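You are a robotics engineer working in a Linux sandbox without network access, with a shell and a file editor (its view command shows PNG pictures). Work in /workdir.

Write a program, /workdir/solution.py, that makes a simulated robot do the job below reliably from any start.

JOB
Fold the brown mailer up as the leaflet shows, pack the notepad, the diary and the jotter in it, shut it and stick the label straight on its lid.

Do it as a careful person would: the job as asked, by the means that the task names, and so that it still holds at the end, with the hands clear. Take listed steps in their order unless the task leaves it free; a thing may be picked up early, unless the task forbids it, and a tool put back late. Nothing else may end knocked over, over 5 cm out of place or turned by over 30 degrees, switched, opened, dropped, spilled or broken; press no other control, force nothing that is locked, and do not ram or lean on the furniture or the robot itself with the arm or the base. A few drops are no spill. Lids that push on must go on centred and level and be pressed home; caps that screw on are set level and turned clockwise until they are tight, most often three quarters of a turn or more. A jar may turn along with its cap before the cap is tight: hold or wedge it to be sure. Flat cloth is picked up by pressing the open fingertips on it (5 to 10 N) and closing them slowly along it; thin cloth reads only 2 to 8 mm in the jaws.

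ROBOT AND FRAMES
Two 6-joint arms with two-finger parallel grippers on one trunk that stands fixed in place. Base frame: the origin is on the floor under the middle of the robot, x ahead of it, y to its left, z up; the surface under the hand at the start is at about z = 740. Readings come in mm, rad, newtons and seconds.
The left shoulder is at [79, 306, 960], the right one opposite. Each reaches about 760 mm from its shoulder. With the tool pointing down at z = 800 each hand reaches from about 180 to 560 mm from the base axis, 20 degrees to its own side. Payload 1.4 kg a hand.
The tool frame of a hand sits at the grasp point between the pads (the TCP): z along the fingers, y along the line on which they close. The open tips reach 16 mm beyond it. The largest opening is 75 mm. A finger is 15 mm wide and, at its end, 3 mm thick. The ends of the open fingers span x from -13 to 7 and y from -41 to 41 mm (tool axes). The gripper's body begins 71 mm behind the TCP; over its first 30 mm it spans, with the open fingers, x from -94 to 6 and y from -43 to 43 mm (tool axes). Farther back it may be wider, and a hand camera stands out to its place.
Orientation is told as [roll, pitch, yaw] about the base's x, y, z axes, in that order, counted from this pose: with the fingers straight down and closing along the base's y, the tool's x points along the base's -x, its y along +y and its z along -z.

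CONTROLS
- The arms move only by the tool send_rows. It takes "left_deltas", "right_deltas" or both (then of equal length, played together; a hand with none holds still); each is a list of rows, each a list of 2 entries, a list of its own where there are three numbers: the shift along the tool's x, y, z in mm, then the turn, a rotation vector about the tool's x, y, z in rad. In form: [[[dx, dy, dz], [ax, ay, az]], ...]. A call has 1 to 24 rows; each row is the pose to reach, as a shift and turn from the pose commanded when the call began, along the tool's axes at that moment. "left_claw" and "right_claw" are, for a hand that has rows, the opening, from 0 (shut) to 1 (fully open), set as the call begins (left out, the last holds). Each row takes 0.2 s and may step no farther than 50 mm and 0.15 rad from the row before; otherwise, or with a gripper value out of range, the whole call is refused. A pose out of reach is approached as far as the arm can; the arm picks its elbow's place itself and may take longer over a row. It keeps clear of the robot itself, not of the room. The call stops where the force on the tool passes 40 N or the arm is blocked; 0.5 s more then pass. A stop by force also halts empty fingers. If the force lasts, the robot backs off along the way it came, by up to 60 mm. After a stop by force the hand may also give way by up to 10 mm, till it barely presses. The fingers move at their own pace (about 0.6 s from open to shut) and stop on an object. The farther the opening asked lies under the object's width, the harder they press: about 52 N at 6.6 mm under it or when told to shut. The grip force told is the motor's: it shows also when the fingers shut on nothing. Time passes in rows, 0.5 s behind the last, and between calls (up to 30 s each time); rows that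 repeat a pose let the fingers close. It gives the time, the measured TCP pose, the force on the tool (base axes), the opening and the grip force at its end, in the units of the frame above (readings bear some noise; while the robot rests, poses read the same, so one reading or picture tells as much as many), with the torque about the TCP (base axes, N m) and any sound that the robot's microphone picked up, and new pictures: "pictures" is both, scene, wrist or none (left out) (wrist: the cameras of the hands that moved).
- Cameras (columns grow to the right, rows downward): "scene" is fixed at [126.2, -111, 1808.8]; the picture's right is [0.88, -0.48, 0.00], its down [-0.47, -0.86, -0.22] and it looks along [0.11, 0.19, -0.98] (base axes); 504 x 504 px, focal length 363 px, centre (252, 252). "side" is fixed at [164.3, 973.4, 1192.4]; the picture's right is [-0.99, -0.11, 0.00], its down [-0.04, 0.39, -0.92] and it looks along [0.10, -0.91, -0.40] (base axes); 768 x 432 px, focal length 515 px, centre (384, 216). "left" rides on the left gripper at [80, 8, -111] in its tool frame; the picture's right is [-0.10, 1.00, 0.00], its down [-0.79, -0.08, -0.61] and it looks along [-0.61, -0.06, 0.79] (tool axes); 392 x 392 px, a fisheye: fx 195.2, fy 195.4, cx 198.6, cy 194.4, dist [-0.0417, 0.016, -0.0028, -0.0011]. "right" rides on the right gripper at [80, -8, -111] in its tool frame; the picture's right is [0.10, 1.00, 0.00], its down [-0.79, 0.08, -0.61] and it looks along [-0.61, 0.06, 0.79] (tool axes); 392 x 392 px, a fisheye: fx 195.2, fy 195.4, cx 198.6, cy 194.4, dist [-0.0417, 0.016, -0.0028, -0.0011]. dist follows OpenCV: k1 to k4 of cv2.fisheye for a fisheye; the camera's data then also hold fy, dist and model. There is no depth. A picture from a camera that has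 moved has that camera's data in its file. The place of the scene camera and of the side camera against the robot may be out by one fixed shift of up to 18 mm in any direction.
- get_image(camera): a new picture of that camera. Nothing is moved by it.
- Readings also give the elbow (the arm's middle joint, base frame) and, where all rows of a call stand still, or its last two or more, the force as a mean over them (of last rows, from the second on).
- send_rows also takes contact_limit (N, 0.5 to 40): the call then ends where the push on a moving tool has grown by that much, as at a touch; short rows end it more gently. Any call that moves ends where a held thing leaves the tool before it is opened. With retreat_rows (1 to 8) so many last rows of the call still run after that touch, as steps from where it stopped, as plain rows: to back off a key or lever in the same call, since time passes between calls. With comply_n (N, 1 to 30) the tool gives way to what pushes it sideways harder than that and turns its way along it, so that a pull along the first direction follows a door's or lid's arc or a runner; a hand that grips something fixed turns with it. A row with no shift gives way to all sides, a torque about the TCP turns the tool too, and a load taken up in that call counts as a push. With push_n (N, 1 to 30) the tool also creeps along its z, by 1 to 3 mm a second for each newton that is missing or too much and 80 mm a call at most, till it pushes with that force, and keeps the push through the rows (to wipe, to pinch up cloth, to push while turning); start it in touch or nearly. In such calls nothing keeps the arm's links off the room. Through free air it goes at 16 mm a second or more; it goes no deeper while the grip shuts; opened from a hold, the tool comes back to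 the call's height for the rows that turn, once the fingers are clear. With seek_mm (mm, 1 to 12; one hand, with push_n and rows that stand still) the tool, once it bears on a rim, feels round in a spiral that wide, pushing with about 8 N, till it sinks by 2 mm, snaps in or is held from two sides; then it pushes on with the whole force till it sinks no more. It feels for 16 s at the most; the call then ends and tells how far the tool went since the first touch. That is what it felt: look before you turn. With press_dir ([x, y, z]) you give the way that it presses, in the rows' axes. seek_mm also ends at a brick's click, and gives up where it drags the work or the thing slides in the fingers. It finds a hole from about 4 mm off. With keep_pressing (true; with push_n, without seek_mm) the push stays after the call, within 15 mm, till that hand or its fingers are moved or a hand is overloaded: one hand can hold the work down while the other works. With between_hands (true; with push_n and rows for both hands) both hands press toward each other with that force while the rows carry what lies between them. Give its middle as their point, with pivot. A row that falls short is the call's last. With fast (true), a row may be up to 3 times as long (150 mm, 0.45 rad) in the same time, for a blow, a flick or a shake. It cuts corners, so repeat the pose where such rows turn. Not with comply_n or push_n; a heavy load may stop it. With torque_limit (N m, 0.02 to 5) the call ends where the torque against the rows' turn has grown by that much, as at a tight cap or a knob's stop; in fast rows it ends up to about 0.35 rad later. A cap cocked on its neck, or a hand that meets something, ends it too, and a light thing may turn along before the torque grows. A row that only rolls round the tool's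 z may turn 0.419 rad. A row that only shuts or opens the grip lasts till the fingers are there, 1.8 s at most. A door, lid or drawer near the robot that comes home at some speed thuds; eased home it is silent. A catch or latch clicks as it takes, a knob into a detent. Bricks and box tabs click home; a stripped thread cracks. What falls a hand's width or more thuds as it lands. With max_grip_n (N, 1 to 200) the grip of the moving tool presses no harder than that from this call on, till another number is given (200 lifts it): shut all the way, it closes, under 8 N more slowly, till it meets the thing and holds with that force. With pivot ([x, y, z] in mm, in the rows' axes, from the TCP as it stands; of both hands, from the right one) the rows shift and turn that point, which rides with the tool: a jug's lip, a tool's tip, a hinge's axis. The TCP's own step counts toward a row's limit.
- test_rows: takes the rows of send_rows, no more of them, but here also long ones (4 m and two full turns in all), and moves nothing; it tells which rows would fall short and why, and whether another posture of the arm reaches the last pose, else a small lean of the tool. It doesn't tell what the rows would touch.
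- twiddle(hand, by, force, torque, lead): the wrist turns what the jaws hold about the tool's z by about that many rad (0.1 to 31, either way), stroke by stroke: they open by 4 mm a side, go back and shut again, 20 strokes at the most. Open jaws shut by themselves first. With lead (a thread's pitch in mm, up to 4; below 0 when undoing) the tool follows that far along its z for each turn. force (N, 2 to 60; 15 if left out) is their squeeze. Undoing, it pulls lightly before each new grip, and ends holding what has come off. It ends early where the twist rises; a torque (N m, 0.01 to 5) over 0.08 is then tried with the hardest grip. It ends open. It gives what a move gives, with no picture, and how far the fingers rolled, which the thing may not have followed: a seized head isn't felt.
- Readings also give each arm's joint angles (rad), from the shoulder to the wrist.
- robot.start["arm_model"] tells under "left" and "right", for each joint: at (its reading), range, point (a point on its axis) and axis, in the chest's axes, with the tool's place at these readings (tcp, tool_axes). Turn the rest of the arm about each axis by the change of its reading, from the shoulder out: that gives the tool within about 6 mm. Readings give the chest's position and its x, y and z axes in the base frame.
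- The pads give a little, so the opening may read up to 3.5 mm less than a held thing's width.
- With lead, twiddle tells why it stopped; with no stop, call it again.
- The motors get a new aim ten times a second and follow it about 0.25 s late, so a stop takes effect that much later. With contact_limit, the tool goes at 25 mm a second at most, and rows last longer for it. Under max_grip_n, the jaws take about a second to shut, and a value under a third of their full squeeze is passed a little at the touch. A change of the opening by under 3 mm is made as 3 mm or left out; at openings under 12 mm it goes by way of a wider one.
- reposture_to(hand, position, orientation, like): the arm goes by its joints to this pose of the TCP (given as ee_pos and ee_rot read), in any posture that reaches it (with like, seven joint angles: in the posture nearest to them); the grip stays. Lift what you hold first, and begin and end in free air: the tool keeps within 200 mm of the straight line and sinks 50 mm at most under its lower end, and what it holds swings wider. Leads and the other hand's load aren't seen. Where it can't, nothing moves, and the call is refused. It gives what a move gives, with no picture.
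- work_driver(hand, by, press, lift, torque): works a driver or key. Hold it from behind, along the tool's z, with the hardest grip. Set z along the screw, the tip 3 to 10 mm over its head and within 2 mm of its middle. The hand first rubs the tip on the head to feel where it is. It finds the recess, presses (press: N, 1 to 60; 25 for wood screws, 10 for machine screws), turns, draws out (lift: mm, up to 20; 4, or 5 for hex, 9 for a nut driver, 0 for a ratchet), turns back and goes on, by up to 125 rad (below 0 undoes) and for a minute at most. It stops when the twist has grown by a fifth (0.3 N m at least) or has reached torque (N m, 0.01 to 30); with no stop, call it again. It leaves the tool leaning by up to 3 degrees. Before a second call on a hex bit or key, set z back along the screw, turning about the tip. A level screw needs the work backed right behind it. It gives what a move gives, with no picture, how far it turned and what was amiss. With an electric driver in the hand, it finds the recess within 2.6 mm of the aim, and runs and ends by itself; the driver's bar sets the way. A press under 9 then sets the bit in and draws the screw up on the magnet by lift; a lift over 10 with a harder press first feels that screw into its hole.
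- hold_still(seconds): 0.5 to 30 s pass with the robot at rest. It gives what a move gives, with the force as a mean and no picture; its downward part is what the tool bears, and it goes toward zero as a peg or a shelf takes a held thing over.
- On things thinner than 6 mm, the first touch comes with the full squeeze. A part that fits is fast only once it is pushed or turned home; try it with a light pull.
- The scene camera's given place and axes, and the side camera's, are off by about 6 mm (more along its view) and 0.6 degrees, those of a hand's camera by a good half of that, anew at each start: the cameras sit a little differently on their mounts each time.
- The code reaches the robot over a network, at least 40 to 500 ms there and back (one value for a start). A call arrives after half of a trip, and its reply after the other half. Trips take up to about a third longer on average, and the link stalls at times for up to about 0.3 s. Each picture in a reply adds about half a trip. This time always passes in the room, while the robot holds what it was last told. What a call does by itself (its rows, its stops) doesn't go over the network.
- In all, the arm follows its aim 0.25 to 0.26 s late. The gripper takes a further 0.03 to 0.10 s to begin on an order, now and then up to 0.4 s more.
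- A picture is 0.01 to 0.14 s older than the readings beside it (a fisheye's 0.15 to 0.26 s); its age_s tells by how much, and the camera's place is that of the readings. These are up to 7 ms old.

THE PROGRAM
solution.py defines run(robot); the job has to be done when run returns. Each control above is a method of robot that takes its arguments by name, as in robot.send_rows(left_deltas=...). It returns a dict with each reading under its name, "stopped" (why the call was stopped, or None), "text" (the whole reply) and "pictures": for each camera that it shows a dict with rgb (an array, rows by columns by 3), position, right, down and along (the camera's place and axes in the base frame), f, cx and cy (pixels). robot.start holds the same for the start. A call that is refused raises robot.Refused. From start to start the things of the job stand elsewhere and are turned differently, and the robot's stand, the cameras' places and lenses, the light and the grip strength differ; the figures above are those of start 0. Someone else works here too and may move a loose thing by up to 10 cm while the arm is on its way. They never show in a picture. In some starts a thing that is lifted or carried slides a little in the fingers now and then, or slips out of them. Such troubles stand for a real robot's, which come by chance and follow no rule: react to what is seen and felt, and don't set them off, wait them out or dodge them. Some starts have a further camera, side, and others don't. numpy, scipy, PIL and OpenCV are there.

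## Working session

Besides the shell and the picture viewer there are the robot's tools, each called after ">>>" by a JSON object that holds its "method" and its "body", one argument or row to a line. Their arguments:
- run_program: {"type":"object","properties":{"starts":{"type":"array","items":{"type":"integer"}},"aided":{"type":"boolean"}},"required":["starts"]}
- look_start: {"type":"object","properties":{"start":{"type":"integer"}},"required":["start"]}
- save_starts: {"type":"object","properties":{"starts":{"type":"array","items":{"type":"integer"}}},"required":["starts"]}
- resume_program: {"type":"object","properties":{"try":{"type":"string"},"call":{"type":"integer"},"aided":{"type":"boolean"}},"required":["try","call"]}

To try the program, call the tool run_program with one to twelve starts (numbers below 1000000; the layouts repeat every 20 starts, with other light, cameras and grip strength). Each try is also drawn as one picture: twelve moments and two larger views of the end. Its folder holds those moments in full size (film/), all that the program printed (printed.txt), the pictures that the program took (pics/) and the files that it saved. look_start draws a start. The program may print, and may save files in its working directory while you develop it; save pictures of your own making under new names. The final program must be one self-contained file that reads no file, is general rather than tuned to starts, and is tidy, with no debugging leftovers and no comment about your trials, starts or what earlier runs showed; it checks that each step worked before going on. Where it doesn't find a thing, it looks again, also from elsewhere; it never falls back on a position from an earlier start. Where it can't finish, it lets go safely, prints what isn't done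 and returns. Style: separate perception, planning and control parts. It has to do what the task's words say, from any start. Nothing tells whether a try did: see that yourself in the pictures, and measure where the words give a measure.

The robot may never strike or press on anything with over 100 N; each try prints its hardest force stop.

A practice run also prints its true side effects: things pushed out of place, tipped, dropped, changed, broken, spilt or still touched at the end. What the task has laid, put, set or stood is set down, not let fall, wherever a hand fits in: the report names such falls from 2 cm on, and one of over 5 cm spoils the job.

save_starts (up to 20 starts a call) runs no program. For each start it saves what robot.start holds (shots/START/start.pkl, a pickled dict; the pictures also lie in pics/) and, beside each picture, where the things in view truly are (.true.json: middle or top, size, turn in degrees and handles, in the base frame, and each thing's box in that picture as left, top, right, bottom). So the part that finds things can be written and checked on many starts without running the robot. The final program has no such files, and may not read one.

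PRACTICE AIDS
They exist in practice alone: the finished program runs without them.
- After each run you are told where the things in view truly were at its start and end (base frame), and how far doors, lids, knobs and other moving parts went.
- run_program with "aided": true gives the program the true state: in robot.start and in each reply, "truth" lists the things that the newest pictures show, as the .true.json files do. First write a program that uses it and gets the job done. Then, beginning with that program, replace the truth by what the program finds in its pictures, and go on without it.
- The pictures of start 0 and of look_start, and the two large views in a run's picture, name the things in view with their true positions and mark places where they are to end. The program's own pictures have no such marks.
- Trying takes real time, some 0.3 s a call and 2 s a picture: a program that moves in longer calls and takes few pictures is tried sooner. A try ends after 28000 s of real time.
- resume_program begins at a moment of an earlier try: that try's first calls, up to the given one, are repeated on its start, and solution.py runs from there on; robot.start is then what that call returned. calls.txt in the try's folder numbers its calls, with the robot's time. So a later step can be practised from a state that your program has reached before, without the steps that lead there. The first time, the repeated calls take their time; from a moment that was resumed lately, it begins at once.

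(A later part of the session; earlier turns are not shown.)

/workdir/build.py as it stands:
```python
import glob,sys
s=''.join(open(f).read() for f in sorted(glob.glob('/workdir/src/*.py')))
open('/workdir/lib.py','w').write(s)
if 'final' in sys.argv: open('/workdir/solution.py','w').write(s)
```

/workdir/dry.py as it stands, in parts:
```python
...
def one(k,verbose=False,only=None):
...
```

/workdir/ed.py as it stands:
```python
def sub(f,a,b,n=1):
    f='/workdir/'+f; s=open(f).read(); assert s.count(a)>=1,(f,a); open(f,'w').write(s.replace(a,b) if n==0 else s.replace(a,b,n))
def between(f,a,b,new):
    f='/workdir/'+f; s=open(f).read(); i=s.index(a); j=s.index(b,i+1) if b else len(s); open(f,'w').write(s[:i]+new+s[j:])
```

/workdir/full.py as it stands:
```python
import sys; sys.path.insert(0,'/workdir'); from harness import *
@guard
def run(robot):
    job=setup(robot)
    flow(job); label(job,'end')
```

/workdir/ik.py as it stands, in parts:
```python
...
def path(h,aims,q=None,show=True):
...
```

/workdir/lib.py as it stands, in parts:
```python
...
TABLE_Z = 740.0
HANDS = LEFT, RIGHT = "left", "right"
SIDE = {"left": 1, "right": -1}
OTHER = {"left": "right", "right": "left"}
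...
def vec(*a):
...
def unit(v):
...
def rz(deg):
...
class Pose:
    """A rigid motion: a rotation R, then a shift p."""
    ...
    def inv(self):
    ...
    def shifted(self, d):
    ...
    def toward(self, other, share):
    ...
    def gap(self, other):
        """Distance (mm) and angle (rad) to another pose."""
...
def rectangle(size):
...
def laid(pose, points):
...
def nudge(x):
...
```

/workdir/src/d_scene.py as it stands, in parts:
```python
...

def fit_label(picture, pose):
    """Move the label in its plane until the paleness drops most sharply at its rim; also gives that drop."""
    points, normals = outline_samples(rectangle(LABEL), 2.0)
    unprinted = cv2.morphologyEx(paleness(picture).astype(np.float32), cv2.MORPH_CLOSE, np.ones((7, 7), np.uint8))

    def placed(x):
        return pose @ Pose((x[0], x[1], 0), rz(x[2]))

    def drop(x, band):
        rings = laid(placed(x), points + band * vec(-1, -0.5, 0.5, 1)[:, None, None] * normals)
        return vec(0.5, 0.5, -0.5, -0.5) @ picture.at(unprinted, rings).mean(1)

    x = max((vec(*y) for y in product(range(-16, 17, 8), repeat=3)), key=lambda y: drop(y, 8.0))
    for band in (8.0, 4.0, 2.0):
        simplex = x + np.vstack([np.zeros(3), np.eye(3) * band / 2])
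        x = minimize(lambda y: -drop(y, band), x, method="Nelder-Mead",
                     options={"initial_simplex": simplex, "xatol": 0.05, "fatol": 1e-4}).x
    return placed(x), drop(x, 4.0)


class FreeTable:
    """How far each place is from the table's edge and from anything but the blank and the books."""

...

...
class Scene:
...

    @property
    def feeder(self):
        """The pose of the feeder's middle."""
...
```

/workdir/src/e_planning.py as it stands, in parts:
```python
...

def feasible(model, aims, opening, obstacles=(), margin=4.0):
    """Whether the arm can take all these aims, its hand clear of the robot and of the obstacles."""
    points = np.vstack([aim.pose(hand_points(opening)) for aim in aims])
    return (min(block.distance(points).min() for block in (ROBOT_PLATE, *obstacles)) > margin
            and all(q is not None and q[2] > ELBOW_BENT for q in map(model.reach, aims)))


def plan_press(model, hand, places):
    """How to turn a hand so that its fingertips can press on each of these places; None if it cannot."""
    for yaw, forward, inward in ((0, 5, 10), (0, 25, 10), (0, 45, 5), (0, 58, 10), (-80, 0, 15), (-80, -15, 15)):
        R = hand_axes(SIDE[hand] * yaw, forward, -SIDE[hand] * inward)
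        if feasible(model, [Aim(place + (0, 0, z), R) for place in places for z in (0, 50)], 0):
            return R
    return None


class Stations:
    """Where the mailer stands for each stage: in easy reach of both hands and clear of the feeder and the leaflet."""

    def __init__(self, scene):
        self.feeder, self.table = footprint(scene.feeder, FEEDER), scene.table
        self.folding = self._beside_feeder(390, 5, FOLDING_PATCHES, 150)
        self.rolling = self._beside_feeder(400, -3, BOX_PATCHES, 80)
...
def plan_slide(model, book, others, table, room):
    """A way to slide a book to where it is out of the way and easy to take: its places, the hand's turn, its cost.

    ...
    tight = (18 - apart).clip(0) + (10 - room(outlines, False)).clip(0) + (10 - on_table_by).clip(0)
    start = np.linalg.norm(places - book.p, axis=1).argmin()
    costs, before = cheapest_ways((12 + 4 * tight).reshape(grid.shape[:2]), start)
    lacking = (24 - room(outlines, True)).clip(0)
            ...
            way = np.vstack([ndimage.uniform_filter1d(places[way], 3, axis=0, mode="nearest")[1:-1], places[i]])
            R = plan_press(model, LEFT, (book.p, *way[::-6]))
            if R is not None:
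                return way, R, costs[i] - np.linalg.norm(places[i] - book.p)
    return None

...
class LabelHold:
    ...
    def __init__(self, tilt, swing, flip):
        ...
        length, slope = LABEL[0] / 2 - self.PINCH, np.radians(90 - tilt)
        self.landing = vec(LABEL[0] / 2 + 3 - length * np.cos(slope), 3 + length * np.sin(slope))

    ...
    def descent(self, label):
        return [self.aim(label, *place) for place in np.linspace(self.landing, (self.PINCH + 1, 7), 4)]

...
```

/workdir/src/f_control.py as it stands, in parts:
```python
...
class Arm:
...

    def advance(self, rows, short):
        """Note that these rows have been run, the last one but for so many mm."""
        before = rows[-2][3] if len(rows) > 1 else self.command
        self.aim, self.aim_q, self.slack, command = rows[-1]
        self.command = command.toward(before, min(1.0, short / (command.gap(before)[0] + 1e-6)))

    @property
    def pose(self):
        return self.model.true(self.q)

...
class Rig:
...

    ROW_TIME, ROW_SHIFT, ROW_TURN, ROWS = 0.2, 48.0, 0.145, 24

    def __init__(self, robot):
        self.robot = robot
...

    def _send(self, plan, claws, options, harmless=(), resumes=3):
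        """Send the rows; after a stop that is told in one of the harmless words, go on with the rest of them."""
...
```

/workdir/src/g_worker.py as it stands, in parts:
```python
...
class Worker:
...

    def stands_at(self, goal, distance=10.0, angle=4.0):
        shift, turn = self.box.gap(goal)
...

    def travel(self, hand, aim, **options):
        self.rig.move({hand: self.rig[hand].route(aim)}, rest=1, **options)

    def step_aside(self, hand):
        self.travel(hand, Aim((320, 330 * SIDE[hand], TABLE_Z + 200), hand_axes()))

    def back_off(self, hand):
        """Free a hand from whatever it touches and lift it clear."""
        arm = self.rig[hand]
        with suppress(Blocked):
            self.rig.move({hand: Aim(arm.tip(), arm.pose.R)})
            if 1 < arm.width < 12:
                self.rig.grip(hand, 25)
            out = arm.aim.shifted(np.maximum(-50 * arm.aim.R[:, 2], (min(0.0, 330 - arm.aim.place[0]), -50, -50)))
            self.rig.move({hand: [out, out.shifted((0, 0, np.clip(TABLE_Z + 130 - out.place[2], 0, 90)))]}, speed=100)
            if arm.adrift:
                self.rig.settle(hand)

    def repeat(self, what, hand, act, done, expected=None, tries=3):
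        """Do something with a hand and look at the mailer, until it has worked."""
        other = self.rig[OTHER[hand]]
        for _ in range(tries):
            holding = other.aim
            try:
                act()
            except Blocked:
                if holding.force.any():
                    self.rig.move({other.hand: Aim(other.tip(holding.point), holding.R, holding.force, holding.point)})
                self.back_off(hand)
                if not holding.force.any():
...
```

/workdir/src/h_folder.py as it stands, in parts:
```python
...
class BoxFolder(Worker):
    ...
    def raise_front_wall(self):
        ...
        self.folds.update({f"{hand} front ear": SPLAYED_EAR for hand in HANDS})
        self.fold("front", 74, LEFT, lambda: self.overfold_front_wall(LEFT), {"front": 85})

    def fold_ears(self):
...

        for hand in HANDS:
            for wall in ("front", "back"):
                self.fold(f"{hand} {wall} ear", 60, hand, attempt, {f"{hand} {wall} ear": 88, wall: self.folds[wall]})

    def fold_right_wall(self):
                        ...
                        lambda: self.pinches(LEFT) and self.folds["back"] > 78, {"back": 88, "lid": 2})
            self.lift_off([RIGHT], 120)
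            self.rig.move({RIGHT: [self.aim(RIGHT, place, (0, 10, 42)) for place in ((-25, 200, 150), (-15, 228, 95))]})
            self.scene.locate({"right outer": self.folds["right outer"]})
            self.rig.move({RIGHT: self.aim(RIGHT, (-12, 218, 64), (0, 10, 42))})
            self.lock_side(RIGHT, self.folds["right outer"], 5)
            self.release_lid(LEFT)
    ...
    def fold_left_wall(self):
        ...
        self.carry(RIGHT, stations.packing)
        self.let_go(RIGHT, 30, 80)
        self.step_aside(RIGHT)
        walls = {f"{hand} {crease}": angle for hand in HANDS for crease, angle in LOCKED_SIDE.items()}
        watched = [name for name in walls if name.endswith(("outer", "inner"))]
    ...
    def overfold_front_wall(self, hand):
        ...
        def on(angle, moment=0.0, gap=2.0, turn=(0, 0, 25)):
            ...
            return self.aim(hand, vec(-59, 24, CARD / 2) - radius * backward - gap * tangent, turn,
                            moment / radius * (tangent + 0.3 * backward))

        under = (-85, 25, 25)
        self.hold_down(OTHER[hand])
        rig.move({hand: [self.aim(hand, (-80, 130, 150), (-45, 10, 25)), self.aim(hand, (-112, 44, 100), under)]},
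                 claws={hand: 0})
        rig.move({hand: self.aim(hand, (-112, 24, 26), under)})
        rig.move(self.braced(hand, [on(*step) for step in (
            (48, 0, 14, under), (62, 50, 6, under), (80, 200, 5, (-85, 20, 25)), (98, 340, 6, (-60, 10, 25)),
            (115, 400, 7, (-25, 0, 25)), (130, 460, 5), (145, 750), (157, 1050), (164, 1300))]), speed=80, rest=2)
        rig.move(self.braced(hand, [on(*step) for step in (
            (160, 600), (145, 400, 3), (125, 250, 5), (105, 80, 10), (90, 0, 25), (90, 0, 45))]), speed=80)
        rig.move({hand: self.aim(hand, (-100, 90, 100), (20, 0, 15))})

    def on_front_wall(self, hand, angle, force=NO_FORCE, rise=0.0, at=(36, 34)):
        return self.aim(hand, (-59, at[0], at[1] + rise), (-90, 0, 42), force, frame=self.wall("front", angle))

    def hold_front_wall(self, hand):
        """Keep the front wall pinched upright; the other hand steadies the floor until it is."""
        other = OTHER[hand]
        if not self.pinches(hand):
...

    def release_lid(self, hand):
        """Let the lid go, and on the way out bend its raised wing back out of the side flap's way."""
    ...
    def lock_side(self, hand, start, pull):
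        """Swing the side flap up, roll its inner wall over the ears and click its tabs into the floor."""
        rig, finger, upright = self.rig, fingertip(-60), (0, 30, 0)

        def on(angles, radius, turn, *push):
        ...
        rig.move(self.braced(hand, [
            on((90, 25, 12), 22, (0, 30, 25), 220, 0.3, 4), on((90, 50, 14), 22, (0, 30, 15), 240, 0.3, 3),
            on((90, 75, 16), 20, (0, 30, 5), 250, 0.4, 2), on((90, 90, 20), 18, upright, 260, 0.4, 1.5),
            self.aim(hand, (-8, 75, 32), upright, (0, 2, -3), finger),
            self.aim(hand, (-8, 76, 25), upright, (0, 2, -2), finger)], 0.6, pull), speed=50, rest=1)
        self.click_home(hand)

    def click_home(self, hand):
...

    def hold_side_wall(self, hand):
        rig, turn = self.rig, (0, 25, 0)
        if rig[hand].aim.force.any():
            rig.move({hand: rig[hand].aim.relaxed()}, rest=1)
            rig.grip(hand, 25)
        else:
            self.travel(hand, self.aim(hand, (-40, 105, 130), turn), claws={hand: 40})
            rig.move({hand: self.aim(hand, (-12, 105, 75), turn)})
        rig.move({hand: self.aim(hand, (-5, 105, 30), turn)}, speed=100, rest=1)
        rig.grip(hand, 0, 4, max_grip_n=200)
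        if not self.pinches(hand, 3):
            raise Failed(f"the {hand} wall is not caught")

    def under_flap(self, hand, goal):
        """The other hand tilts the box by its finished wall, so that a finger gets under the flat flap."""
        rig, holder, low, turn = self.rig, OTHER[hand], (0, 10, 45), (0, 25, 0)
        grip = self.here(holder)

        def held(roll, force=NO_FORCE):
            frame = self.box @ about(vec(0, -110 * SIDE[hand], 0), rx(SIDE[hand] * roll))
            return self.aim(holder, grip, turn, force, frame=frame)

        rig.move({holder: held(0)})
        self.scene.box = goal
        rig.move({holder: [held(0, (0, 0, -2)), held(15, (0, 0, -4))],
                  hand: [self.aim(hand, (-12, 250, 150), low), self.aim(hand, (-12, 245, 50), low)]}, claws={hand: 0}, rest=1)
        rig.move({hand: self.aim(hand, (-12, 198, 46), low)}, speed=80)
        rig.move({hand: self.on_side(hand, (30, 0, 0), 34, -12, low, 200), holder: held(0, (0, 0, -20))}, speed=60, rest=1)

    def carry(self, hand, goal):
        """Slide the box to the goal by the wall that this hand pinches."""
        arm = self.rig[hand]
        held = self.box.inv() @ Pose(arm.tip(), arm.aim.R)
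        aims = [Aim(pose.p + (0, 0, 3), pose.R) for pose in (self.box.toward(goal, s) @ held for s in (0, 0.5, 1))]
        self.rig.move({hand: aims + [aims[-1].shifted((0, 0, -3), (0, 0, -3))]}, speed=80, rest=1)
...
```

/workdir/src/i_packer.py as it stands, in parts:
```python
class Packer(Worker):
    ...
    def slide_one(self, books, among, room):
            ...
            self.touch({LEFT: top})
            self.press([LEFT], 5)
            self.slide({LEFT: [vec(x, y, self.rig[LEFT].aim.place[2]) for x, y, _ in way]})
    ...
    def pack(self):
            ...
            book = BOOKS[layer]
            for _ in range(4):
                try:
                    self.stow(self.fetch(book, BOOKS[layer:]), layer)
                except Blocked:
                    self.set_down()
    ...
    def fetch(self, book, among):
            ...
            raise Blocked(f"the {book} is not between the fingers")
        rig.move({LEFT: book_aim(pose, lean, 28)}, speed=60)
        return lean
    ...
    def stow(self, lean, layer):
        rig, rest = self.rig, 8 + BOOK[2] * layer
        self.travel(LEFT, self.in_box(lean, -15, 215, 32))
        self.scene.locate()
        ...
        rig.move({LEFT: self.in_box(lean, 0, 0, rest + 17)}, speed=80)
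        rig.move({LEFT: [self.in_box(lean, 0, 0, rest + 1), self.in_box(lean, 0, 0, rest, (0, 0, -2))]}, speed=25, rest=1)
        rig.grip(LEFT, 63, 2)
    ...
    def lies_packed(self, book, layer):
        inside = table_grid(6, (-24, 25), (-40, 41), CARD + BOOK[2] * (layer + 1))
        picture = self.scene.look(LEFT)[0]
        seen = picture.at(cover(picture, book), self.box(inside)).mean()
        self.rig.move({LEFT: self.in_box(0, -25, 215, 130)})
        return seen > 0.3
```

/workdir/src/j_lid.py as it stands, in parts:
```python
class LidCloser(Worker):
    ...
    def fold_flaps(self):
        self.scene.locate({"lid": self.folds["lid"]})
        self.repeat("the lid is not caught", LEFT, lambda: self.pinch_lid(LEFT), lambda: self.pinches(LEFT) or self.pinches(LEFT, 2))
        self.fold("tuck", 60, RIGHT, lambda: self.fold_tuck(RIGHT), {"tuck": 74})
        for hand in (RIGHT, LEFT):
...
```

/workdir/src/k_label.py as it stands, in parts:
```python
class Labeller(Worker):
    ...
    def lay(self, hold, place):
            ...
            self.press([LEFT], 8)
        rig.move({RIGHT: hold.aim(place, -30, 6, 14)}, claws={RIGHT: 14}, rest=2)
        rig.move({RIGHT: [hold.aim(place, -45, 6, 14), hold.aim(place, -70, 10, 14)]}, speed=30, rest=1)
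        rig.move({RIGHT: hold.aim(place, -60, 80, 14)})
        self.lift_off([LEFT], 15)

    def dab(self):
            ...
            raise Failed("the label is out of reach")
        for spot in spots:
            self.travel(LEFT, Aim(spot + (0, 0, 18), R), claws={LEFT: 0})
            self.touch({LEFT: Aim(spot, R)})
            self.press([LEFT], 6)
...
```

```bash
cd /workdir && rm -rf src_bak_138 && cp -r src src_bak_138 && cat > /tmp/e.py <<'EOF'
import sys; sys.path.insert(0,'/workdir')
from ed import *
# --- presses
sub('src/e_planning.py','def feasible(model, aims, opening, obstacles=(), margin=4.0):','def feasible(model, aims, opening, obstacles=(), elbow=ELBOW_BENT):')
sub('src/e_planning.py','''*obstacles)) > margin
            and all(q is not None and q[2] > ELBOW_BENT for q in map(model.reach, aims)))''','''*obstacles)) > 4
            and all(q is not None and q[2] > elbow for q in map(model.reach, aims)))''')
between('src/e_planning.py','def plan_press(','class Stations:','''def plan_press(model, hand, places):
    """How to turn a hand so that its fingertips can press on each of these places; None if it cannot.

    The more upright it stands, the better they grip.
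    """
    for yaw, forward, inward, elbow in ((0, 5, 10, ELBOW_BENT), (0, 15, 10, ELBOW_BENT), (0, 25, 8, 0.4), (0, 33, 5, 0.3),
                                        (-80, 0, 15, 0.4), (-80, -15, 15, 0.4), (0, 45, 5, 0.3)):
        R = hand_axes(SIDE[hand] * yaw, forward, -SIDE[hand] * inward)
        if feasible(model, [Aim(place + (0, 0, z), R) for place in places for z in (0, 50)], 0, elbow=elbow):
            return R
    return None


''')
sub('src/e_planning.py','''    start = np.linalg.norm(places - book.p, axis=1).argmin()
''','''    tight += (np.linalg.norm(places - model.points[0], axis=1) - 560).clip(0, 60) / 4
    start = np.linalg.norm(places - book.p, axis=1).argmin()
''')
sub('src/e_planning.py','self._beside_feeder(390, 5, FOLDING_PATCHES, 150)','self._beside_feeder(396, 5, FOLDING_PATCHES, 150)')
sub('src/i_packer.py','self.press([LEFT], 5)','self.press([LEFT], 7)')
# --- label
sub('src/e_planning.py','vec(LABEL[0] / 2 + 3 - length','vec(LABEL[0] / 2 - length')
sub('src/e_planning.py','(self.PINCH + 1, 7), 4)','(self.PINCH - 2, 7), 4)')
sub('src/k_label.py','hold.aim(place, -30, 6, 14)}, claws','hold.aim(place, -33, 6, 14)}, claws')
between('src/d_scene.py','def fit_label(','class FreeTable','''def fit_label(picture, pose):
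    """The label's pose in this pose's plane at which the paleness drops most sharply at its rim, and that drop."""
    points, normals = outline_samples(rectangle(LABEL), 2.0)
    unprinted = cv2.morphologyEx(paleness(picture).astype(np.float32), cv2.MORPH_CLOSE, np.ones((7, 7), np.uint8))

    def drop(x, band):
        rings = laid(pose @ nudge(x), points + band * vec(-1, -0.5, 0.5, 1)[:, None, None] * normals)
        return vec(0.5, 0.5, -0.5, -0.5) @ picture.at(unprinted, rings).mean(1) - np.sum((x[2:5] / 30) ** 2)

    x = max((vec(a, b, 0, 0, 0, yaw) for a, b, yaw in product(range(-16, 17, 8), repeat=3)), key=lambda y: drop(y, 8.0))
    for band in (8.0, 4.0, 2.0):
        simplex = x + np.vstack([np.zeros(6), np.eye(6) * band / 2])
        x = minimize(lambda y: -drop(y, band), x, method="Nelder-Mead",
                     options={"initial_simplex": simplex, "xatol": 0.05, "fatol": 1e-4}).x
    return pose @ Pose((x[0], x[1], 0), rz(x[5])), drop(x, 4.0)


''')
sub('src/k_label.py','''        rig.move({RIGHT: hold.aim(place, -60, 80, 14)})
        self.lift_off([LEFT], 15)
''','''        rig.move({RIGHT: hold.aim(place, -60, 80, 14)})
        self.lift_off([LEFT], 45)
''')
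sub('src/k_label.py','''        self.step_aside(RIGHT)
        spots =''','''        for hand in HANDS:
            self.step_aside(hand)
        spots =''')
sub('src/k_label.py','''        for spot in spots:
            self.travel(LEFT, Aim(spot + (0, 0, 18), R), claws={LEFT: 0})
''','''        self.travel(LEFT, Aim(spots[0] + (0, 0, 50), R), claws={LEFT: 0})
        for spot in spots:
''')
# --- control
between('src/f_control.py','    def _send(',None,'''    def _send(self, plan, claws, options, harmless=(), resumes=4):
        """Send the rows; go on with the rest of them after a near miss, or a stop told in one of the harmless words."""
        plan = self._split_long_rows(plan)
        for first in range(0, len(next(iter(plan.values()))), self.ROWS):
            call = dict(options)
            for h, rows in plan.items():
                call[f"{h}_deltas"] = self[h].deltas(rows[first:first + self.ROWS])
                if h in claws:
                    call[f"{h}_claw"] = float(np.clip(claws[h] / FULL_OPENING, 0, 1))
            reply = self.robot.send_rows(**call)
            self.clicks += reply["text"].count("click")
            for arm in self.arms.values():
                arm.read(reply)
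            if reply["stopped"]:
                for h in plan:
                    self[h].restart()
                row = re.search(r"row (\\d+)", reply["stopped"])
                if not (row and resumes and any(words in reply["stopped"] for words in harmless)):
                    raise Blocked(reply["stopped"])
                rest = {h: rows[first + int(row[1]) - 1:] for h, rows in plan.items()}
                return self._send(rest, claws, options, harmless, resumes - 1)
            short = re.search(r"(left|right) hand out of reach.*?row (\\d+).*?short by ([\\d.]+) mm", reply["text"])
            count = first + (int(short[2]) if short else self.ROWS)
            for h, rows in plan.items():
                self[h].advance(rows[first:count], float(short[3]) if short and h == short[1] else None)
            if short:
                if float(short[3]) > self.NEAR_MISS or not resumes:
                    raise Blocked(f"the {short[1]} hand falls short")
                return self._send({h: rows[count:] for h, rows in plan.items()}, claws, options, harmless, resumes - 1)
''')
sub('src/f_control.py','''    ROW_TIME, ROW_SHIFT, ROW_TURN, ROWS = 0.2, 48.0, 0.145, 24
''','''    ROW_TIME, ROW_SHIFT, ROW_TURN, ROWS = 0.2, 48.0, 0.145, 24
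    NEAR_MISS = 4.5     # mm by which a row may fall short
''')
between('src/f_control.py','    def advance(','    @property\n    def pose','''    def advance(self, rows, short):
        """Note that these rows have been run, the last one but for so many mm if it fell short."""
        before = rows[-2][3] if len(rows) > 1 else self.command
        self.aim, self.aim_q, self.slack, self.command = rows[-1]
        if short is not None:
            self.command = self.command.toward(before, min(1.0, short / (self.command.gap(before)[0] + 1e-6)))
            self.adrift = True

''')
# --- worker
between('src/g_worker.py','    def travel(','    def repeat(','''    def travel(self, hand, aim, **options):
        arm = self.rig[hand]
        if arm.adrift and arm.tip()[2] > TABLE_Z + 120:
            self.rig.settle(hand)
        self.rig.move({hand: arm.route(aim)}, rest=1, **options)

    def step_aside(self, hand):
        self.travel(hand, Aim((320, 330 * SIDE[hand], TABLE_Z + 200), hand_axes()))

    def back_off(self, hand):
        """Free a hand from whatever it touches and lift it clear, by whichever way is open."""
        rig, arm = self.rig, self.rig[hand]
        with suppress(Blocked):
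            rig.move({hand: Aim(arm.tip(), arm.pose.R)})
        with suppress(Blocked):
            if 1 < arm.width < 45:
                rig.grip(hand, arm.width + 25)
        ways = [-arm.aim.R[:, 2], vec(0, 0, 1), vec(0, SIDE[hand], 1), vec(1, 0, 1), vec(0, SIDE[hand], 0)]
        for stride in range(4):
            if stride and arm.tip()[2] > TABLE_Z + 130:
                break
            for way in ways[bool(stride):]:
                with suppress(Blocked):
                    rig.move({hand: arm.aim.shifted(38 * unit(way))})
                    break
        if arm.adrift:
            rig.settle(hand)

''')
sub('src/g_worker.py','''        for hand in HANDS:
            self.back_off(hand)
        if self.box:''','''        for hand in sorted(HANDS, key=lambda h: np.linalg.norm(self.rig[h].aim.force)):
            self.back_off(hand)
        if self.box:''')
sub('src/g_worker.py','''    def stands_at(self''','''    def hold_side_wall(self, hand):
        rig, turn = self.rig, (0, 25, 0)
        if rig[hand].aim.force.any():
            rig.move({hand: rig[hand].aim.relaxed()}, rest=1)
            rig.grip(hand, 25)
        else:
            self.travel(hand, self.aim(hand, (-40, 105, 130), turn), claws={hand: 40})
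            rig.move({hand: self.aim(hand, (-12, 105, 75), turn)})
        rig.move({hand: self.aim(hand, (-5, 105, 30), turn)}, speed=100, rest=1)
        rig.grip(hand, 0, 4, max_grip_n=200)
        if not self.pinches(hand, 3):
            raise Failed(f"the {hand} wall is not caught")

    def carry(self, hand, goal):
        """Slide the box to the goal by the wall that this hand pinches, and leave it there."""
        arm = self.rig[hand]
        held = self.box.inv() @ Pose(arm.tip(), arm.aim.R)
        aims = [Aim(pose.p + (0, 0, 3), pose.R) for pose in (self.box.toward(goal, s) @ held for s in (0, 0.5, 1))]
        self.rig.move({hand: aims + [aims[-1].shifted((0, 0, -3), (0, 0, -3))]}, speed=80, rest=1)
        self.scene.box = goal
        self.let_go(hand, 30, 80)
        self.step_aside(hand)

    def keep_box_in_place(self):
        """Slide the open box back to where it is packed, if it has been moved from there."""
        goal = Stations(self.scene).packing
        if not self.stands_at(goal, 30, 12):
            hand = LEFT if self.box.p[1] > goal.p[1] + 40 else RIGHT
            self.step_aside(OTHER[hand])
            self.hold_side_wall(hand)
            self.carry(hand, goal)
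            self.scene.locate()

    def stands_at(self''')
between('src/h_folder.py','    def hold_side_wall(','    def under_flap(','')
between('src/h_folder.py','\n    def carry(',None,'')
sub('src/h_folder.py','''        self.let_go(RIGHT, 30, 80)
        self.step_aside(RIGHT)
''','')
# --- overfold
sub('src/h_folder.py','''        self.fold("front", 74, LEFT, lambda: self.overfold_front_wall(LEFT), {"front": 85})
''','''        self.fold("front", 74, LEFT, lambda: self.overfold_front_wall(LEFT), {"front": 85}, tries=2)
''')
between('src/h_folder.py','        under = (-85, 25, 25)\n','    def on_front_wall(','''        under = (-85, 25, 25)
        self.hold_down(OTHER[hand])
        rig.move({hand: self.aim(hand, (-80, 130, 150), (-45, 10, 25))}, claws={hand: 0})
        for _ in range(3):
            rig.move({hand: [self.aim(hand, place, under) for place in ((-112, 44, 100), (-112, 24, 26))]})
            rig.move(self.braced(hand, [on(*step) for step in (
                (48, 0, 14, under), (62, 50, 6, under), (80, 180, 5, (-85, 20, 25)), (98, 260, 5, (-60, 10, 25)),
                (115, 320, 5, (-25, 0, 25)), (132, 420, 4))]), speed=80, rest=1)
            rig.move(self.braced(hand, [on(*step) for step in ((145, 750), (157, 1050), (164, 1300))]), speed=80, rest=2)
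            slipped = self.here(hand)[0] < -32
            rig.move(self.braced(hand, [on(*step) for step in (
                (160, 600), (145, 400, 3), (125, 250, 5), (105, 80, 10), (90, 0, 25), (90, 0, 45))]), speed=80)
            rig.move({hand: self.aim(hand, (-100, 90, 100), (20, 0, 15))})
            if not slipped:
                break
            self.scene.locate()

''')
sub('src/h_folder.py','moment / radius * (tangent + 0.3 * backward))','moment / radius * (tangent + np.interp(angle, (115, 145), (0.3, 0.18)) * backward))')
# --- right wall
sub('src/h_folder.py','''            self.lift_off([RIGHT], 120)
''','''            self.steady_lid(LEFT)
            self.lift_off([RIGHT], 120)
''')
sub('src/h_folder.py','''            self.rig.move({RIGHT: self.aim(RIGHT, (-12, 218, 64), (0, 10, 42))})
''','''            self.steady_lid(LEFT)
            self.rig.move({RIGHT: self.aim(RIGHT, (-12, 218, 64), (0, 10, 42))})
''')
sub('src/h_folder.py','''    def release_lid(self''','''    def steady_lid(self, hand):
        """Keep the back wall from leaning outward; that would lift its ear under the side wall's top."""
        lag = self.here(hand)[0] - 56
        if lag > 1.5:
            self.rig.move({hand: self.by(hand, self.rig[hand].aim, (-lag, 0, 0))}, speed=40, rest=1)

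    def release_lid(self''')
sub('src/h_folder.py','''        rig, finger, upright = self.rig, fingertip(-60), (0, 30, 0)
''','''        rig, finger = self.rig, fingertip(-60)
        lean = np.interp(self.box.p[0], (372, 390), (22, 30))
        upright = (0, lean, 0)
''')
sub('src/h_folder.py','''            on((90, 25, 12), 22, (0, 30, 25), 220, 0.3, 4), on((90, 50, 14), 22, (0, 30, 15), 240, 0.3, 3),
            on((90, 75, 16), 20, (0, 30, 5), 250, 0.4, 2),''','''            on((90, 25, 12), 22, (0, lean, 25), 220, 0.3, 4), on((90, 50, 14), 22, (0, lean, 15), 240, 0.3, 3),
            on((90, 75, 16), 20, (0, lean, 5), 250, 0.4, 2),''')
between('src/h_folder.py','        self.click_home(hand)\n','    def under_flap(','''        self.click_home(hand, upright)

    def click_home(self, hand, upright):
        """Squeeze the rolled wall flat, then pull it down in an ever lighter grip until its tabs drop into their slots."""
        rig, clicks = self.rig, self.rig.clicks
        for pull in (25, 29, 32, 32):
            rig.move({hand: self.aim(hand, (-8, 105, 22), upright)}, claws={hand: 0}, rest=5, max_grip_n=200)
            if self.pinches(hand, 3):
                rig.move({hand: self.aim(hand, self.here(hand), upright, (0, 0, -pull))}, claws={hand: 0})
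                for share in (0.56, 0.4, 0.32, 0.24, 0.16):
                    if rig.clicks < clicks + 2:
                        rig.grip(hand, 0, 4, max_grip_n=share * pull)
                rig.move({hand: rig[hand].aim.shifted(0, (0, 0, -10))}, rest=1)
            if rig.clicks > clicks:
                return self.scene.lock({f"{hand} {crease}": angle for crease, angle in LOCKED_SIDE.items()})
            rig.move({hand: rig[hand].aim.relaxed()}, rest=1)
            rig.move({hand: self.aim(hand, (-8, 102, 22), upright)}, claws={hand: 30}, rest=2)
            holder = rig[OTHER[hand]]
            if self.pinches(holder.hand):
                rig.move({holder.hand: self.by(holder.hand, holder.aim, (-3, 0, 0))})
        raise Failed(f"the {hand} wall does not click into the floor")

''')
# --- packing
sub('src/i_packer.py','''            for _ in range(4):
                try:
                    self.stow''','''            for _ in range(4):
                self.keep_box_in_place()
                try:
                    self.stow''')
sub('src/i_packer.py','book_aim(pose, lean, 28)}, speed=60)','book_aim(pose, lean, 44)}, speed=60)')
between('src/i_packer.py','        self.travel(LEFT, self.in_box(lean, -15, 215, 32))','        rig.move({LEFT: [self.in_box(lean, 0, 0, rest + 1)','''        self.travel(LEFT, self.in_box(lean, -15, 215, 46))
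        self.scene.locate()
        rig.move({LEFT: [self.in_box(lean, *place, 100) for place in ((-15, 200), (-15, 60), (-8, 0))]}, speed=150, rest=1)
        rig.move({LEFT: self.in_box(lean, 0, 0, rest + 26)}, speed=80)
''')
sub('src/i_packer.py','''        picture = self.scene.look(LEFT)[0]
        seen = picture.at(cover(picture, book), self.box(inside)).mean()
        self.rig.move({LEFT: self.in_box(0, -25, 215, 130)})
        return seen > 0.3
''','''        picture = self.scene.look(LEFT)[0]
        self.rig.move({LEFT: self.in_box(0, -25, 215, 130)}, rest=1)
        self.scene.locate()
        return picture.at(cover(picture, book), self.box(inside)).mean() > 0.3
''')
sub('src/j_lid.py','''        self.scene.locate({"lid": self.folds["lid"]})
''','''        self.scene.locate({"lid": self.folds["lid"]})
        self.keep_box_in_place()
''')
EOF
python3 /tmp/e.py && python3 build.py && cat dryall && cat dry.py | head -80
```

```text
#!/bin/bash
cd /workdir; python3 dry.py 0 1 2 3 4 5 6 7 8 9 > o1 2>&1 &
python3 dry.py 10 11 12 13 14 15 16 17 18 19 > o2 2>&1; wait; cat o1 o2 | sed -E 's/\[[0-9]+ calls.*//'
"""offline dry run: ideal world, real planning + kinematics"""
import sys,pickle,inspect,time,tl,lib
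from lib import *
np.set_printoptions(precision=0,suppress=True,linewidth=200)
SURV=pickle.load(open('surveys.pkl','rb'))
class Flat:
    def __init__(s,y0): s.y0=y0
    def room(s,p): return np.minimum(np.minimum(660-p[...,0],s.y0+540-p[...,1]),p[...,0]-200)
class FRobot:
    def __init__(s,st): s.start=st
LOG=[]
def names(): return [f.function for f in inspect.stack(0)[2:] if f.function not in('move','grip','<lambda>','repeat','fold','attempt','travel','touch','hold','press','lift_off','one','<module>','<genexpr>','<listcomp>')]
def send(rig,plan,claws,options,*a):
    plan=rig._split_long_rows(plan); nm=names(); rig.calls=getattr(rig,'calls',0)+1+len(next(iter(plan.values())))//25
    for h,rows in plan.items():
        a=rig[h]
        if len(plan)==1: LAST[h]=nm[0]
        if h in claws: a.width=56 if claws[h]==0 and nm[0]=='fetch' else claws[h]
        for r in rows: LOG.append((nm,h,r,a.width,dict(rig.scene.books),rig.scene.box))
        a.aim,a.aim_q,a.slack,a.command=rows[-1]; a.q=a.aim_q
    if nm[0]=='click_home': rig.clicks+=1
Rig._send=send
def locate(s,expected=None): s.folds={**s.folds,**(expected or {})}; s.rig.looks+=1
Scene.locate=locate; Scene.look=lambda s,*c:[None]
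Worker.pinches=lambda s,h,n=1:n==3 or s.rig[h].aim.force.any() and LAST.get(h) in('take_front_wall','raise_side','take_lid','pinch_lid','fold_wing') or LAST.get(h)=='catch_front_wall'
LAST={}
def psight(s,b,among,p=None):
    if not p: s.look_at(LEFT,s.scene.books[b].p)
    return True
Packer.sight=psight
def packed(s,b,l):
    s.rig.move({LEFT: s.in_box(0, -25, 215, 130)}); s.scene.books[b]=Pose((9999,0,0)); return True
Packer.lies_packed=packed
Labeller.sight=lambda s:s.look_at(RIGHT,s.scene.label.p)
lib.fit_label=lambda P,pose:(pose,1)
Rig.can_follow=lambda *a:True
_rep=Worker.repeat
def rep(s,what,hand,act,done,expected=None,tries=3): act(); s.scene.locate(expected)
Worker.repeat=rep
def world(k,jit=None):
    T=tl.truth(k); st=tl.start(k); rig=Rig(FRobot(st)); sc=Scene(rig); rig.scene=sc; rig.looks=0
    sc.box=tl.mpose(T); sc.label=Pose(T['label']['centre'],rz(T['label']['yaw']+90)); sc.label.p[2]=815
    sc.books={b:Pose((*T[b]['centre'][:2],756),rz(T[b]['yaw'])) for b in BOOKS}
    sc.table=SURV[k][3] if k in SURV else Flat(sc.box.p[1])
    w=Worker(rig,sc)
    for h in HANDS: w.step_aside(h)
    return rig,sc
def one(k,verbose=False,only=None):
    LOG.clear(); rig,sc=world(k); S=Stations(sc); f=lambda P:f'({P.p[0]:.0f},{P.p[1]:.0f})'; b0=dict(sc.books); t0=time.time()
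    out=[f'{k}: A{f(S.raising)} B{f(S.folding)} R{f(S.rolling)} P{f(S.packing)}']
    for name,W,step,_ in STEPS[1:]:
        if only and step.__name__ not in only: continue
        try: step(W(rig,sc))
        except Failed as e:
            import traceback; out.append(f'FAIL {[t.name for t in traceback.extract_tb(e.__traceback__)][1:4]} {e}')
            for h in HANDS: rig[h].q=rig[h].model.at.copy(); rig[h].aim_q=rig[h].q.copy(); rig[h].aim=Aim(rig[h].tip(),rig[h].pose.R); rig[h].command=rig[h].model.told(rig[h].q)
        if step.__name__=='make_room': out.append('slid '+' '.join(f'{b[0]}{f(b0[b])}>{f(sc.books[b])}' for b in BOOKS if sc.books[b] is not b0[b]))
    out.append(f'end{f(sc.box)}/{sc.box.yaw:.0f}')
    F=Block(sc.feeder,FEEDER); bad={}
    def note(k,v): bad[k]=min(bad.get(k,99),v)
    for nm,h,(aim,q,sl,cmd),w,books,box in LOG:
        m=rig[h].model; TP=m.true(q); P=TP(DENSE(w)); n=nm[0]+h[0].upper()
        if (d:=np.degrees(TP.gap(aim.pose)[1]))>3: note(n+':dev',-d)
        if h==RIGHT and nm[0]!='take' and (d:=F.distance(P).min())<8: note(n+':feeder',d)
        if h==LEFT and nm[0] not in('fetch','stow','slide','slide_one') and (d:=min(book_block(b).distance(P).min() for b in books.values()))<5: note(n+':book',d)
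        c=cmd((85,8*SIDE[h],-118))
        if 778<c[2]<866 and c[0]<186 and abs(c[1])<470: note(n+':camx',c[0]-181)
        if (d:=ROBOT_PLATE.distance(P).min())<4: note(n+':plate',d)
        if q[2]<.7: note(n+':elb',q[2]*100)
        j=q+m.give(q,aim); mar=np.degrees(np.minimum(j-m.low,m.high-j))
        if mar.min()<0: note(n+f':J{mar.argmin()+1}',mar.min())
        low=P[P[:,2]<860]
        if len(low) and (d:=sc.table.room(low[low[:,0]>560]-np.outer(low[low[:,0]>560,2]-740,(0.25,0,0))).min(initial=99))<0 and h==RIGHT and nm[0] in('fold_ear','raise_side','lock_side') and k in SURV: note(n+':leaf',d)
    print(' '.join(out),'|',' '.join(f'{k}={v:.0f}' for k,v in bad.items()),f'[{rig.calls} calls {rig.looks} looks {time.time()-t0:.0f}s]',flush=True)
    return rig,sc
_D={}
def DENSE(w):
    w=round(w)
    if w not in _D:
        P=hand_points(w); F=P[:32].reshape(8,4,3); o=[0,1,3,4,5,6,7,2,0]
```

```bash
cd /workdir && cat > /tmp/e.py <<'EOF'
import sys; sys.path.insert(0,'/workdir')
from ed import *
sub('src/i_packer.py','''            for _ in range(4):
                self.keep_box_in_place()
                try:''','''            self.keep_box_in_place()
            for _ in range(4):
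                try:''')
sub('dry.py',"if q[2]<.7:","if q[2]<.6:")
EOF
python3 /tmp/e.py && python3 build.py && time ./dryall | cut -c1-330
```

```text
0: A(335,50) B(396,105) R(400,0) P(360,0) slid n(237,468)>(272,504) d(304,347)>(356,408) j(506,322)>(500,408) end(430,0)/0 | fold_wingR:feeder=7 leave_lidR:feeder=7 
1: A(335,0) B(396,0) R(400,0) P(360,0) FAIL ['make_room', 'slide_one'] the notepad is out of reach slid d(588,274)>(536,312) j(435,228)>(416,312) end(360,0)/0 | swing_lid_upL:book=-4 
2: A(335,0) B(396,0) R(400,0) P(360,0) slid d(430,302)>(476,336) j(638,253)>(512,456) end(360,0)/0 |  
3: A(335,125) B(396,85) R(400,15) P(360,55) slid j(511,375)>(512,432) end(430,55)/0 | bend_front_wallR:feeder=7 let_goR:feeder=7 
4: A(335,0) B(396,80) R(400,0) P(360,0) slid d(557,352)>(500,408) j(635,451)>(476,540) end(360,0)/0 |  
5: A(315,20) B(396,50) R(400,0) P(360,0) slid n(252,469)>(272,480) end(360,0)/0 |  
6: A(335,100) B(396,150) R(400,35) P(360,35) slid n(228,411)>(284,444) j(546,340)>(464,564) end(360,35)/0 | slide_oneL:plate=3 slideL:camx=-31 slideL:plate=3 dragR:feeder=3 overfold_front_wallL:dev=-5 take_lidL:dev=-4 fold_wingR:feeder=7 leave_lidR:feeder=7 
7: A(335,0) B(396,60) R(400,0) P(360,0) slid n(542,285)>(344,492) d(421,236)>(512,360) end(430,0)/0 | fold_wingR:feeder=7 
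8: A(335,0) B(396,0) R(400,0) P(360,0) slid n(329,241)>(308,300) j(629,169)>(404,396) end(360,0)/0 |  
9: A(335,0) B(396,10) R(400,0) P(360,0) slid n(482,272)>(392,312) j(633,285)>(536,312) end(360,0)/0 |  
10: A(330,0) B(396,10) R(400,0) P(360,0) slid n(499,280)>(500,312) d(220,232)>(296,420) j(486,165)>(356,312) end(360,0)/0 | fetchL:camx=4 
11: A(335,0) B(396,0) R(400,0) P(360,0) slid n(530,156)>(536,288) d(258,266)>(284,300) end(360,0)/15 |  
12: A(305,0) B(396,0) R(400,0) P(360,0) slid n(219,289)>(284,300) d(435,223)>(440,312) j(569,172)>(524,420) end(360,0)/0 | fold_earR:leaf=-8 
13: A(335,5) B(396,70) R(400,0) P(360,0) slid d(345,317)>(272,348) j(448,310)>(464,372) end(430,0)/0 | fold_wingR:feeder=7 leave_lidR:feeder=8 
14: A(335,75) B(396,135) R(400,10) P(360,10) slid n(290,380)>(272,420) d(402,365)>(404,444) j(539,346)>(512,444) end(360,10)/0 | slideL:plate=3 slide_oneL:plate=3 overfold_front_wallL:dev=-3 fold_wingR:feeder=7 leave_lidR:feeder=7 
15: A(335,0) B(396,50) R(400,0) P(360,0) slid n(342,322)>(344,348) d(472,390)>(476,468) j(472,270)>(476,348) end(360,0)/0 | fold_wingR:feeder=7 
16: A(335,0) B(396,0) R(400,0) P(360,0) slid n(423,223)>(344,288) d(475,337)>(428,360) j(595,145)>(536,300) end(360,0)/15 |  
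17: A(335,80) B(396,140) R(400,20) P(360,15) slid n(314,399)>(308,432) j(627,350)>(464,564) end(360,15)/0 | overfold_front_wallL:dev=-4 fold_wingR:feeder=7 leave_lidR:feeder=7 
18: A(335,0) B(396,5) R(400,0) P(360,0) slid d(506,238)>(488,516) end(360,0)/0 |  
19: A(335,30) B(396,90) R(400,0) P(360,0) slid j(518,335)>(524,396) end(430,0)/0 | fold_wingR:feeder=7 
real	2m46.037s
user	5m19.289s
sys	0m0.526s
```

```bash
cd /workdir && cat > /tmp/d1.py <<'EOF'
import sys; sys.path.insert(0,'/workdir')
import dry,lib
from lib import *
pp=lib.plan_press; seen=set()
def P(model,hand,places):
    R=pp(model,hand,places)
    key=tuple(np.round(places[0]))
    if (key,R is None) not in seen and hand==LEFT:
        seen.add((key,R is None))
        print('   ',None if R is None else np.degrees(np.arcsin(R[0,2])).round(),[tuple(p[:2].round().astype(int).tolist()) for p in places],'max',max(np.linalg.norm(p-model.points[0]) for p in places).round())
    return R
lib.plan_press=P
for k in map(int,sys.argv[1:]): dry.one(k,only=('make_room',))
EOF
tail -5 dry.py; python3 /tmp/d1.py 1 7 8 12 16 2>&1 | cut -c1-220
```

```text
        P=hand_points(w); F=P[:32].reshape(8,4,3); o=[0,1,3,4,5,6,7,2,0]
        _D[w]=np.vstack([P]+[F[a]+(F[b]-F[a])*s for a,b in zip(o,o[1:]) for s in (.25,.5,.75)])
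    return _D[w]
if __name__=='__main__':
    for k in map(int,sys.argv[1:]): one(k)
    None [(590, 138), (320, 300), (332, 228), (356, 168), (428, 132), (500, 132), (572, 132)] max 578.0
    25.0 [(590, 138), (332, 312), (332, 240), (344, 172), (416, 144), (488, 132), (560, 132)] max 578.0
    15.0 [(588, 274), (536, 312)] max 553.0
    5.0 [(435, 228), (440, 312), (440, 240)] max 418.0
1: A(335,0) B(396,0) R(400,0) P(360,0) FAIL ['make_room', 'slide_one'] the notepad is out of reach slid d(588,274)>(536,312) j(435,228)>(416,312) end(372,-110)/15 |  [20 calls 0 looks 10s]
    5.0 [(542, 285), (536, 360)] max 509.0
    5.0 [(421, 236), (488, 420), (468, 348), (460, 276)] max 474.0
    5.0 [(536, 360), (344, 492), (416, 456), (488, 408)] max 507.0
7: A(335,0) B(396,60) R(400,0) P(360,0) slid n(542,285)>(344,492) d(421,236)>(512,360) end(265,85)/-12 |  [30 calls 0 looks 4s]
    5.0 [(329, 241), (308, 300)] max 320.0
    25.0 [(629, 169), (512, 444), (584, 416), (608, 348), (596, 276), (596, 204)] max 606.0
8: A(335,0) B(396,0) R(400,0) P(360,0) slid n(329,241)>(308,300) j(629,169)>(404,396) end(422,-48)/-27 |  [21 calls 0 looks 3s]
    0.0 [(219, 289), (284, 300)] max 277.0
    5.0 [(435, 223), (440, 312), (440, 240)] max 418.0
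    15.0 [(569, 172), (536, 312), (572, 240)] max 550.0
12: A(305,0) B(396,0) R(400,0) P(360,0) slid n(219,289)>(284,300) d(435,223)>(440,312) j(569,172)>(524,420) end(310,-102)/11 |  [30 calls 0 looks 4s]
    5.0 [(423, 223), (344, 288), (416, 228)] max 405.0
    None [(595, 145), (308, 300), (308, 228), (320, 160), (392, 144), (464, 132), (536, 144)] max 580.0
    25.0 [(595, 145), (536, 324), (584, 300), (584, 228), (588, 156)] max 580.0
    5.0 [(475, 337), (428, 360)] max 447.0
16: A(335,0) B(396,0) R(400,0) P(360,0) slid n(423,223)>(344,288) d(475,337)>(428,360) j(595,145)>(536,300) end(362,-131)/10 |  [29 calls 0 looks 7s]
```

```bash
cd /workdir && cat > /tmp/e.py <<'EOF'
import sys; sys.path.insert(0,'/workdir')
from ed import *
sub('src/e_planning.py','''            R = plan_press(model, LEFT, (book.p, *way[::-6]))
            if R is not None:
                return way, R, costs[i] - np.linalg.norm(places[i] - book.p)
''','''            for leg in (way, way[:len(way) // 2 + 1]):
                R = plan_press(model, LEFT, (book.p, *leg[::-6]))
                if R is not None:
                    return leg, R, costs[i] - np.linalg.norm(places[i] - book.p)
''')
sub('src/e_planning.py','"""A way to slide a book to where it is out of the way and easy to take: its places, the hand\'s turn, its cost.','"""The way, or its first leg, to where a book is out of the way and easy to take; the hand\'s turn; the cost.')
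EOF
python3 /tmp/e.py && python3 build.py && python3 /tmp/d1.py 1 16 2>&1 | cut -c1-220; cp full.py solution.py
```

```text
    None [(590, 138), (320, 300), (332, 228), (356, 168), (428, 132), (500, 132), (572, 132)] max 578.0
    25.0 [(590, 138), (392, 164), (464, 128), (536, 132)] max 578.0
    15.0 [(588, 274), (536, 312)] max 553.0
    5.0 [(435, 228), (440, 312), (440, 240)] max 418.0
    5.0 [(416, 176), (308, 300), (332, 228), (404, 180)] max 411.0
1: A(335,0) B(396,0) R(400,0) P(360,0) slid n(590,138)>(308,300) d(588,274)>(536,312) j(435,228)>(416,312) end(372,-110)/15 |  [39 calls 0 looks 6s]
    5.0 [(423, 223), (344, 288), (416, 228)] max 405.0
    None [(595, 145), (308, 300), (308, 228), (320, 160), (392, 144), (464, 132), (536, 144)] max 580.0
    25.0 [(595, 145), (380, 148), (452, 132), (524, 144)] max 580.0
    5.0 [(475, 337), (428, 360)] max 447.0
16: A(335,0) B(396,0) R(400,0) P(360,0) slid n(423,223)>(344,288) d(475,337)>(428,360) j(595,145)>(536,300) end(362,-131)/10 |  [29 calls 0 looks 4s]
```

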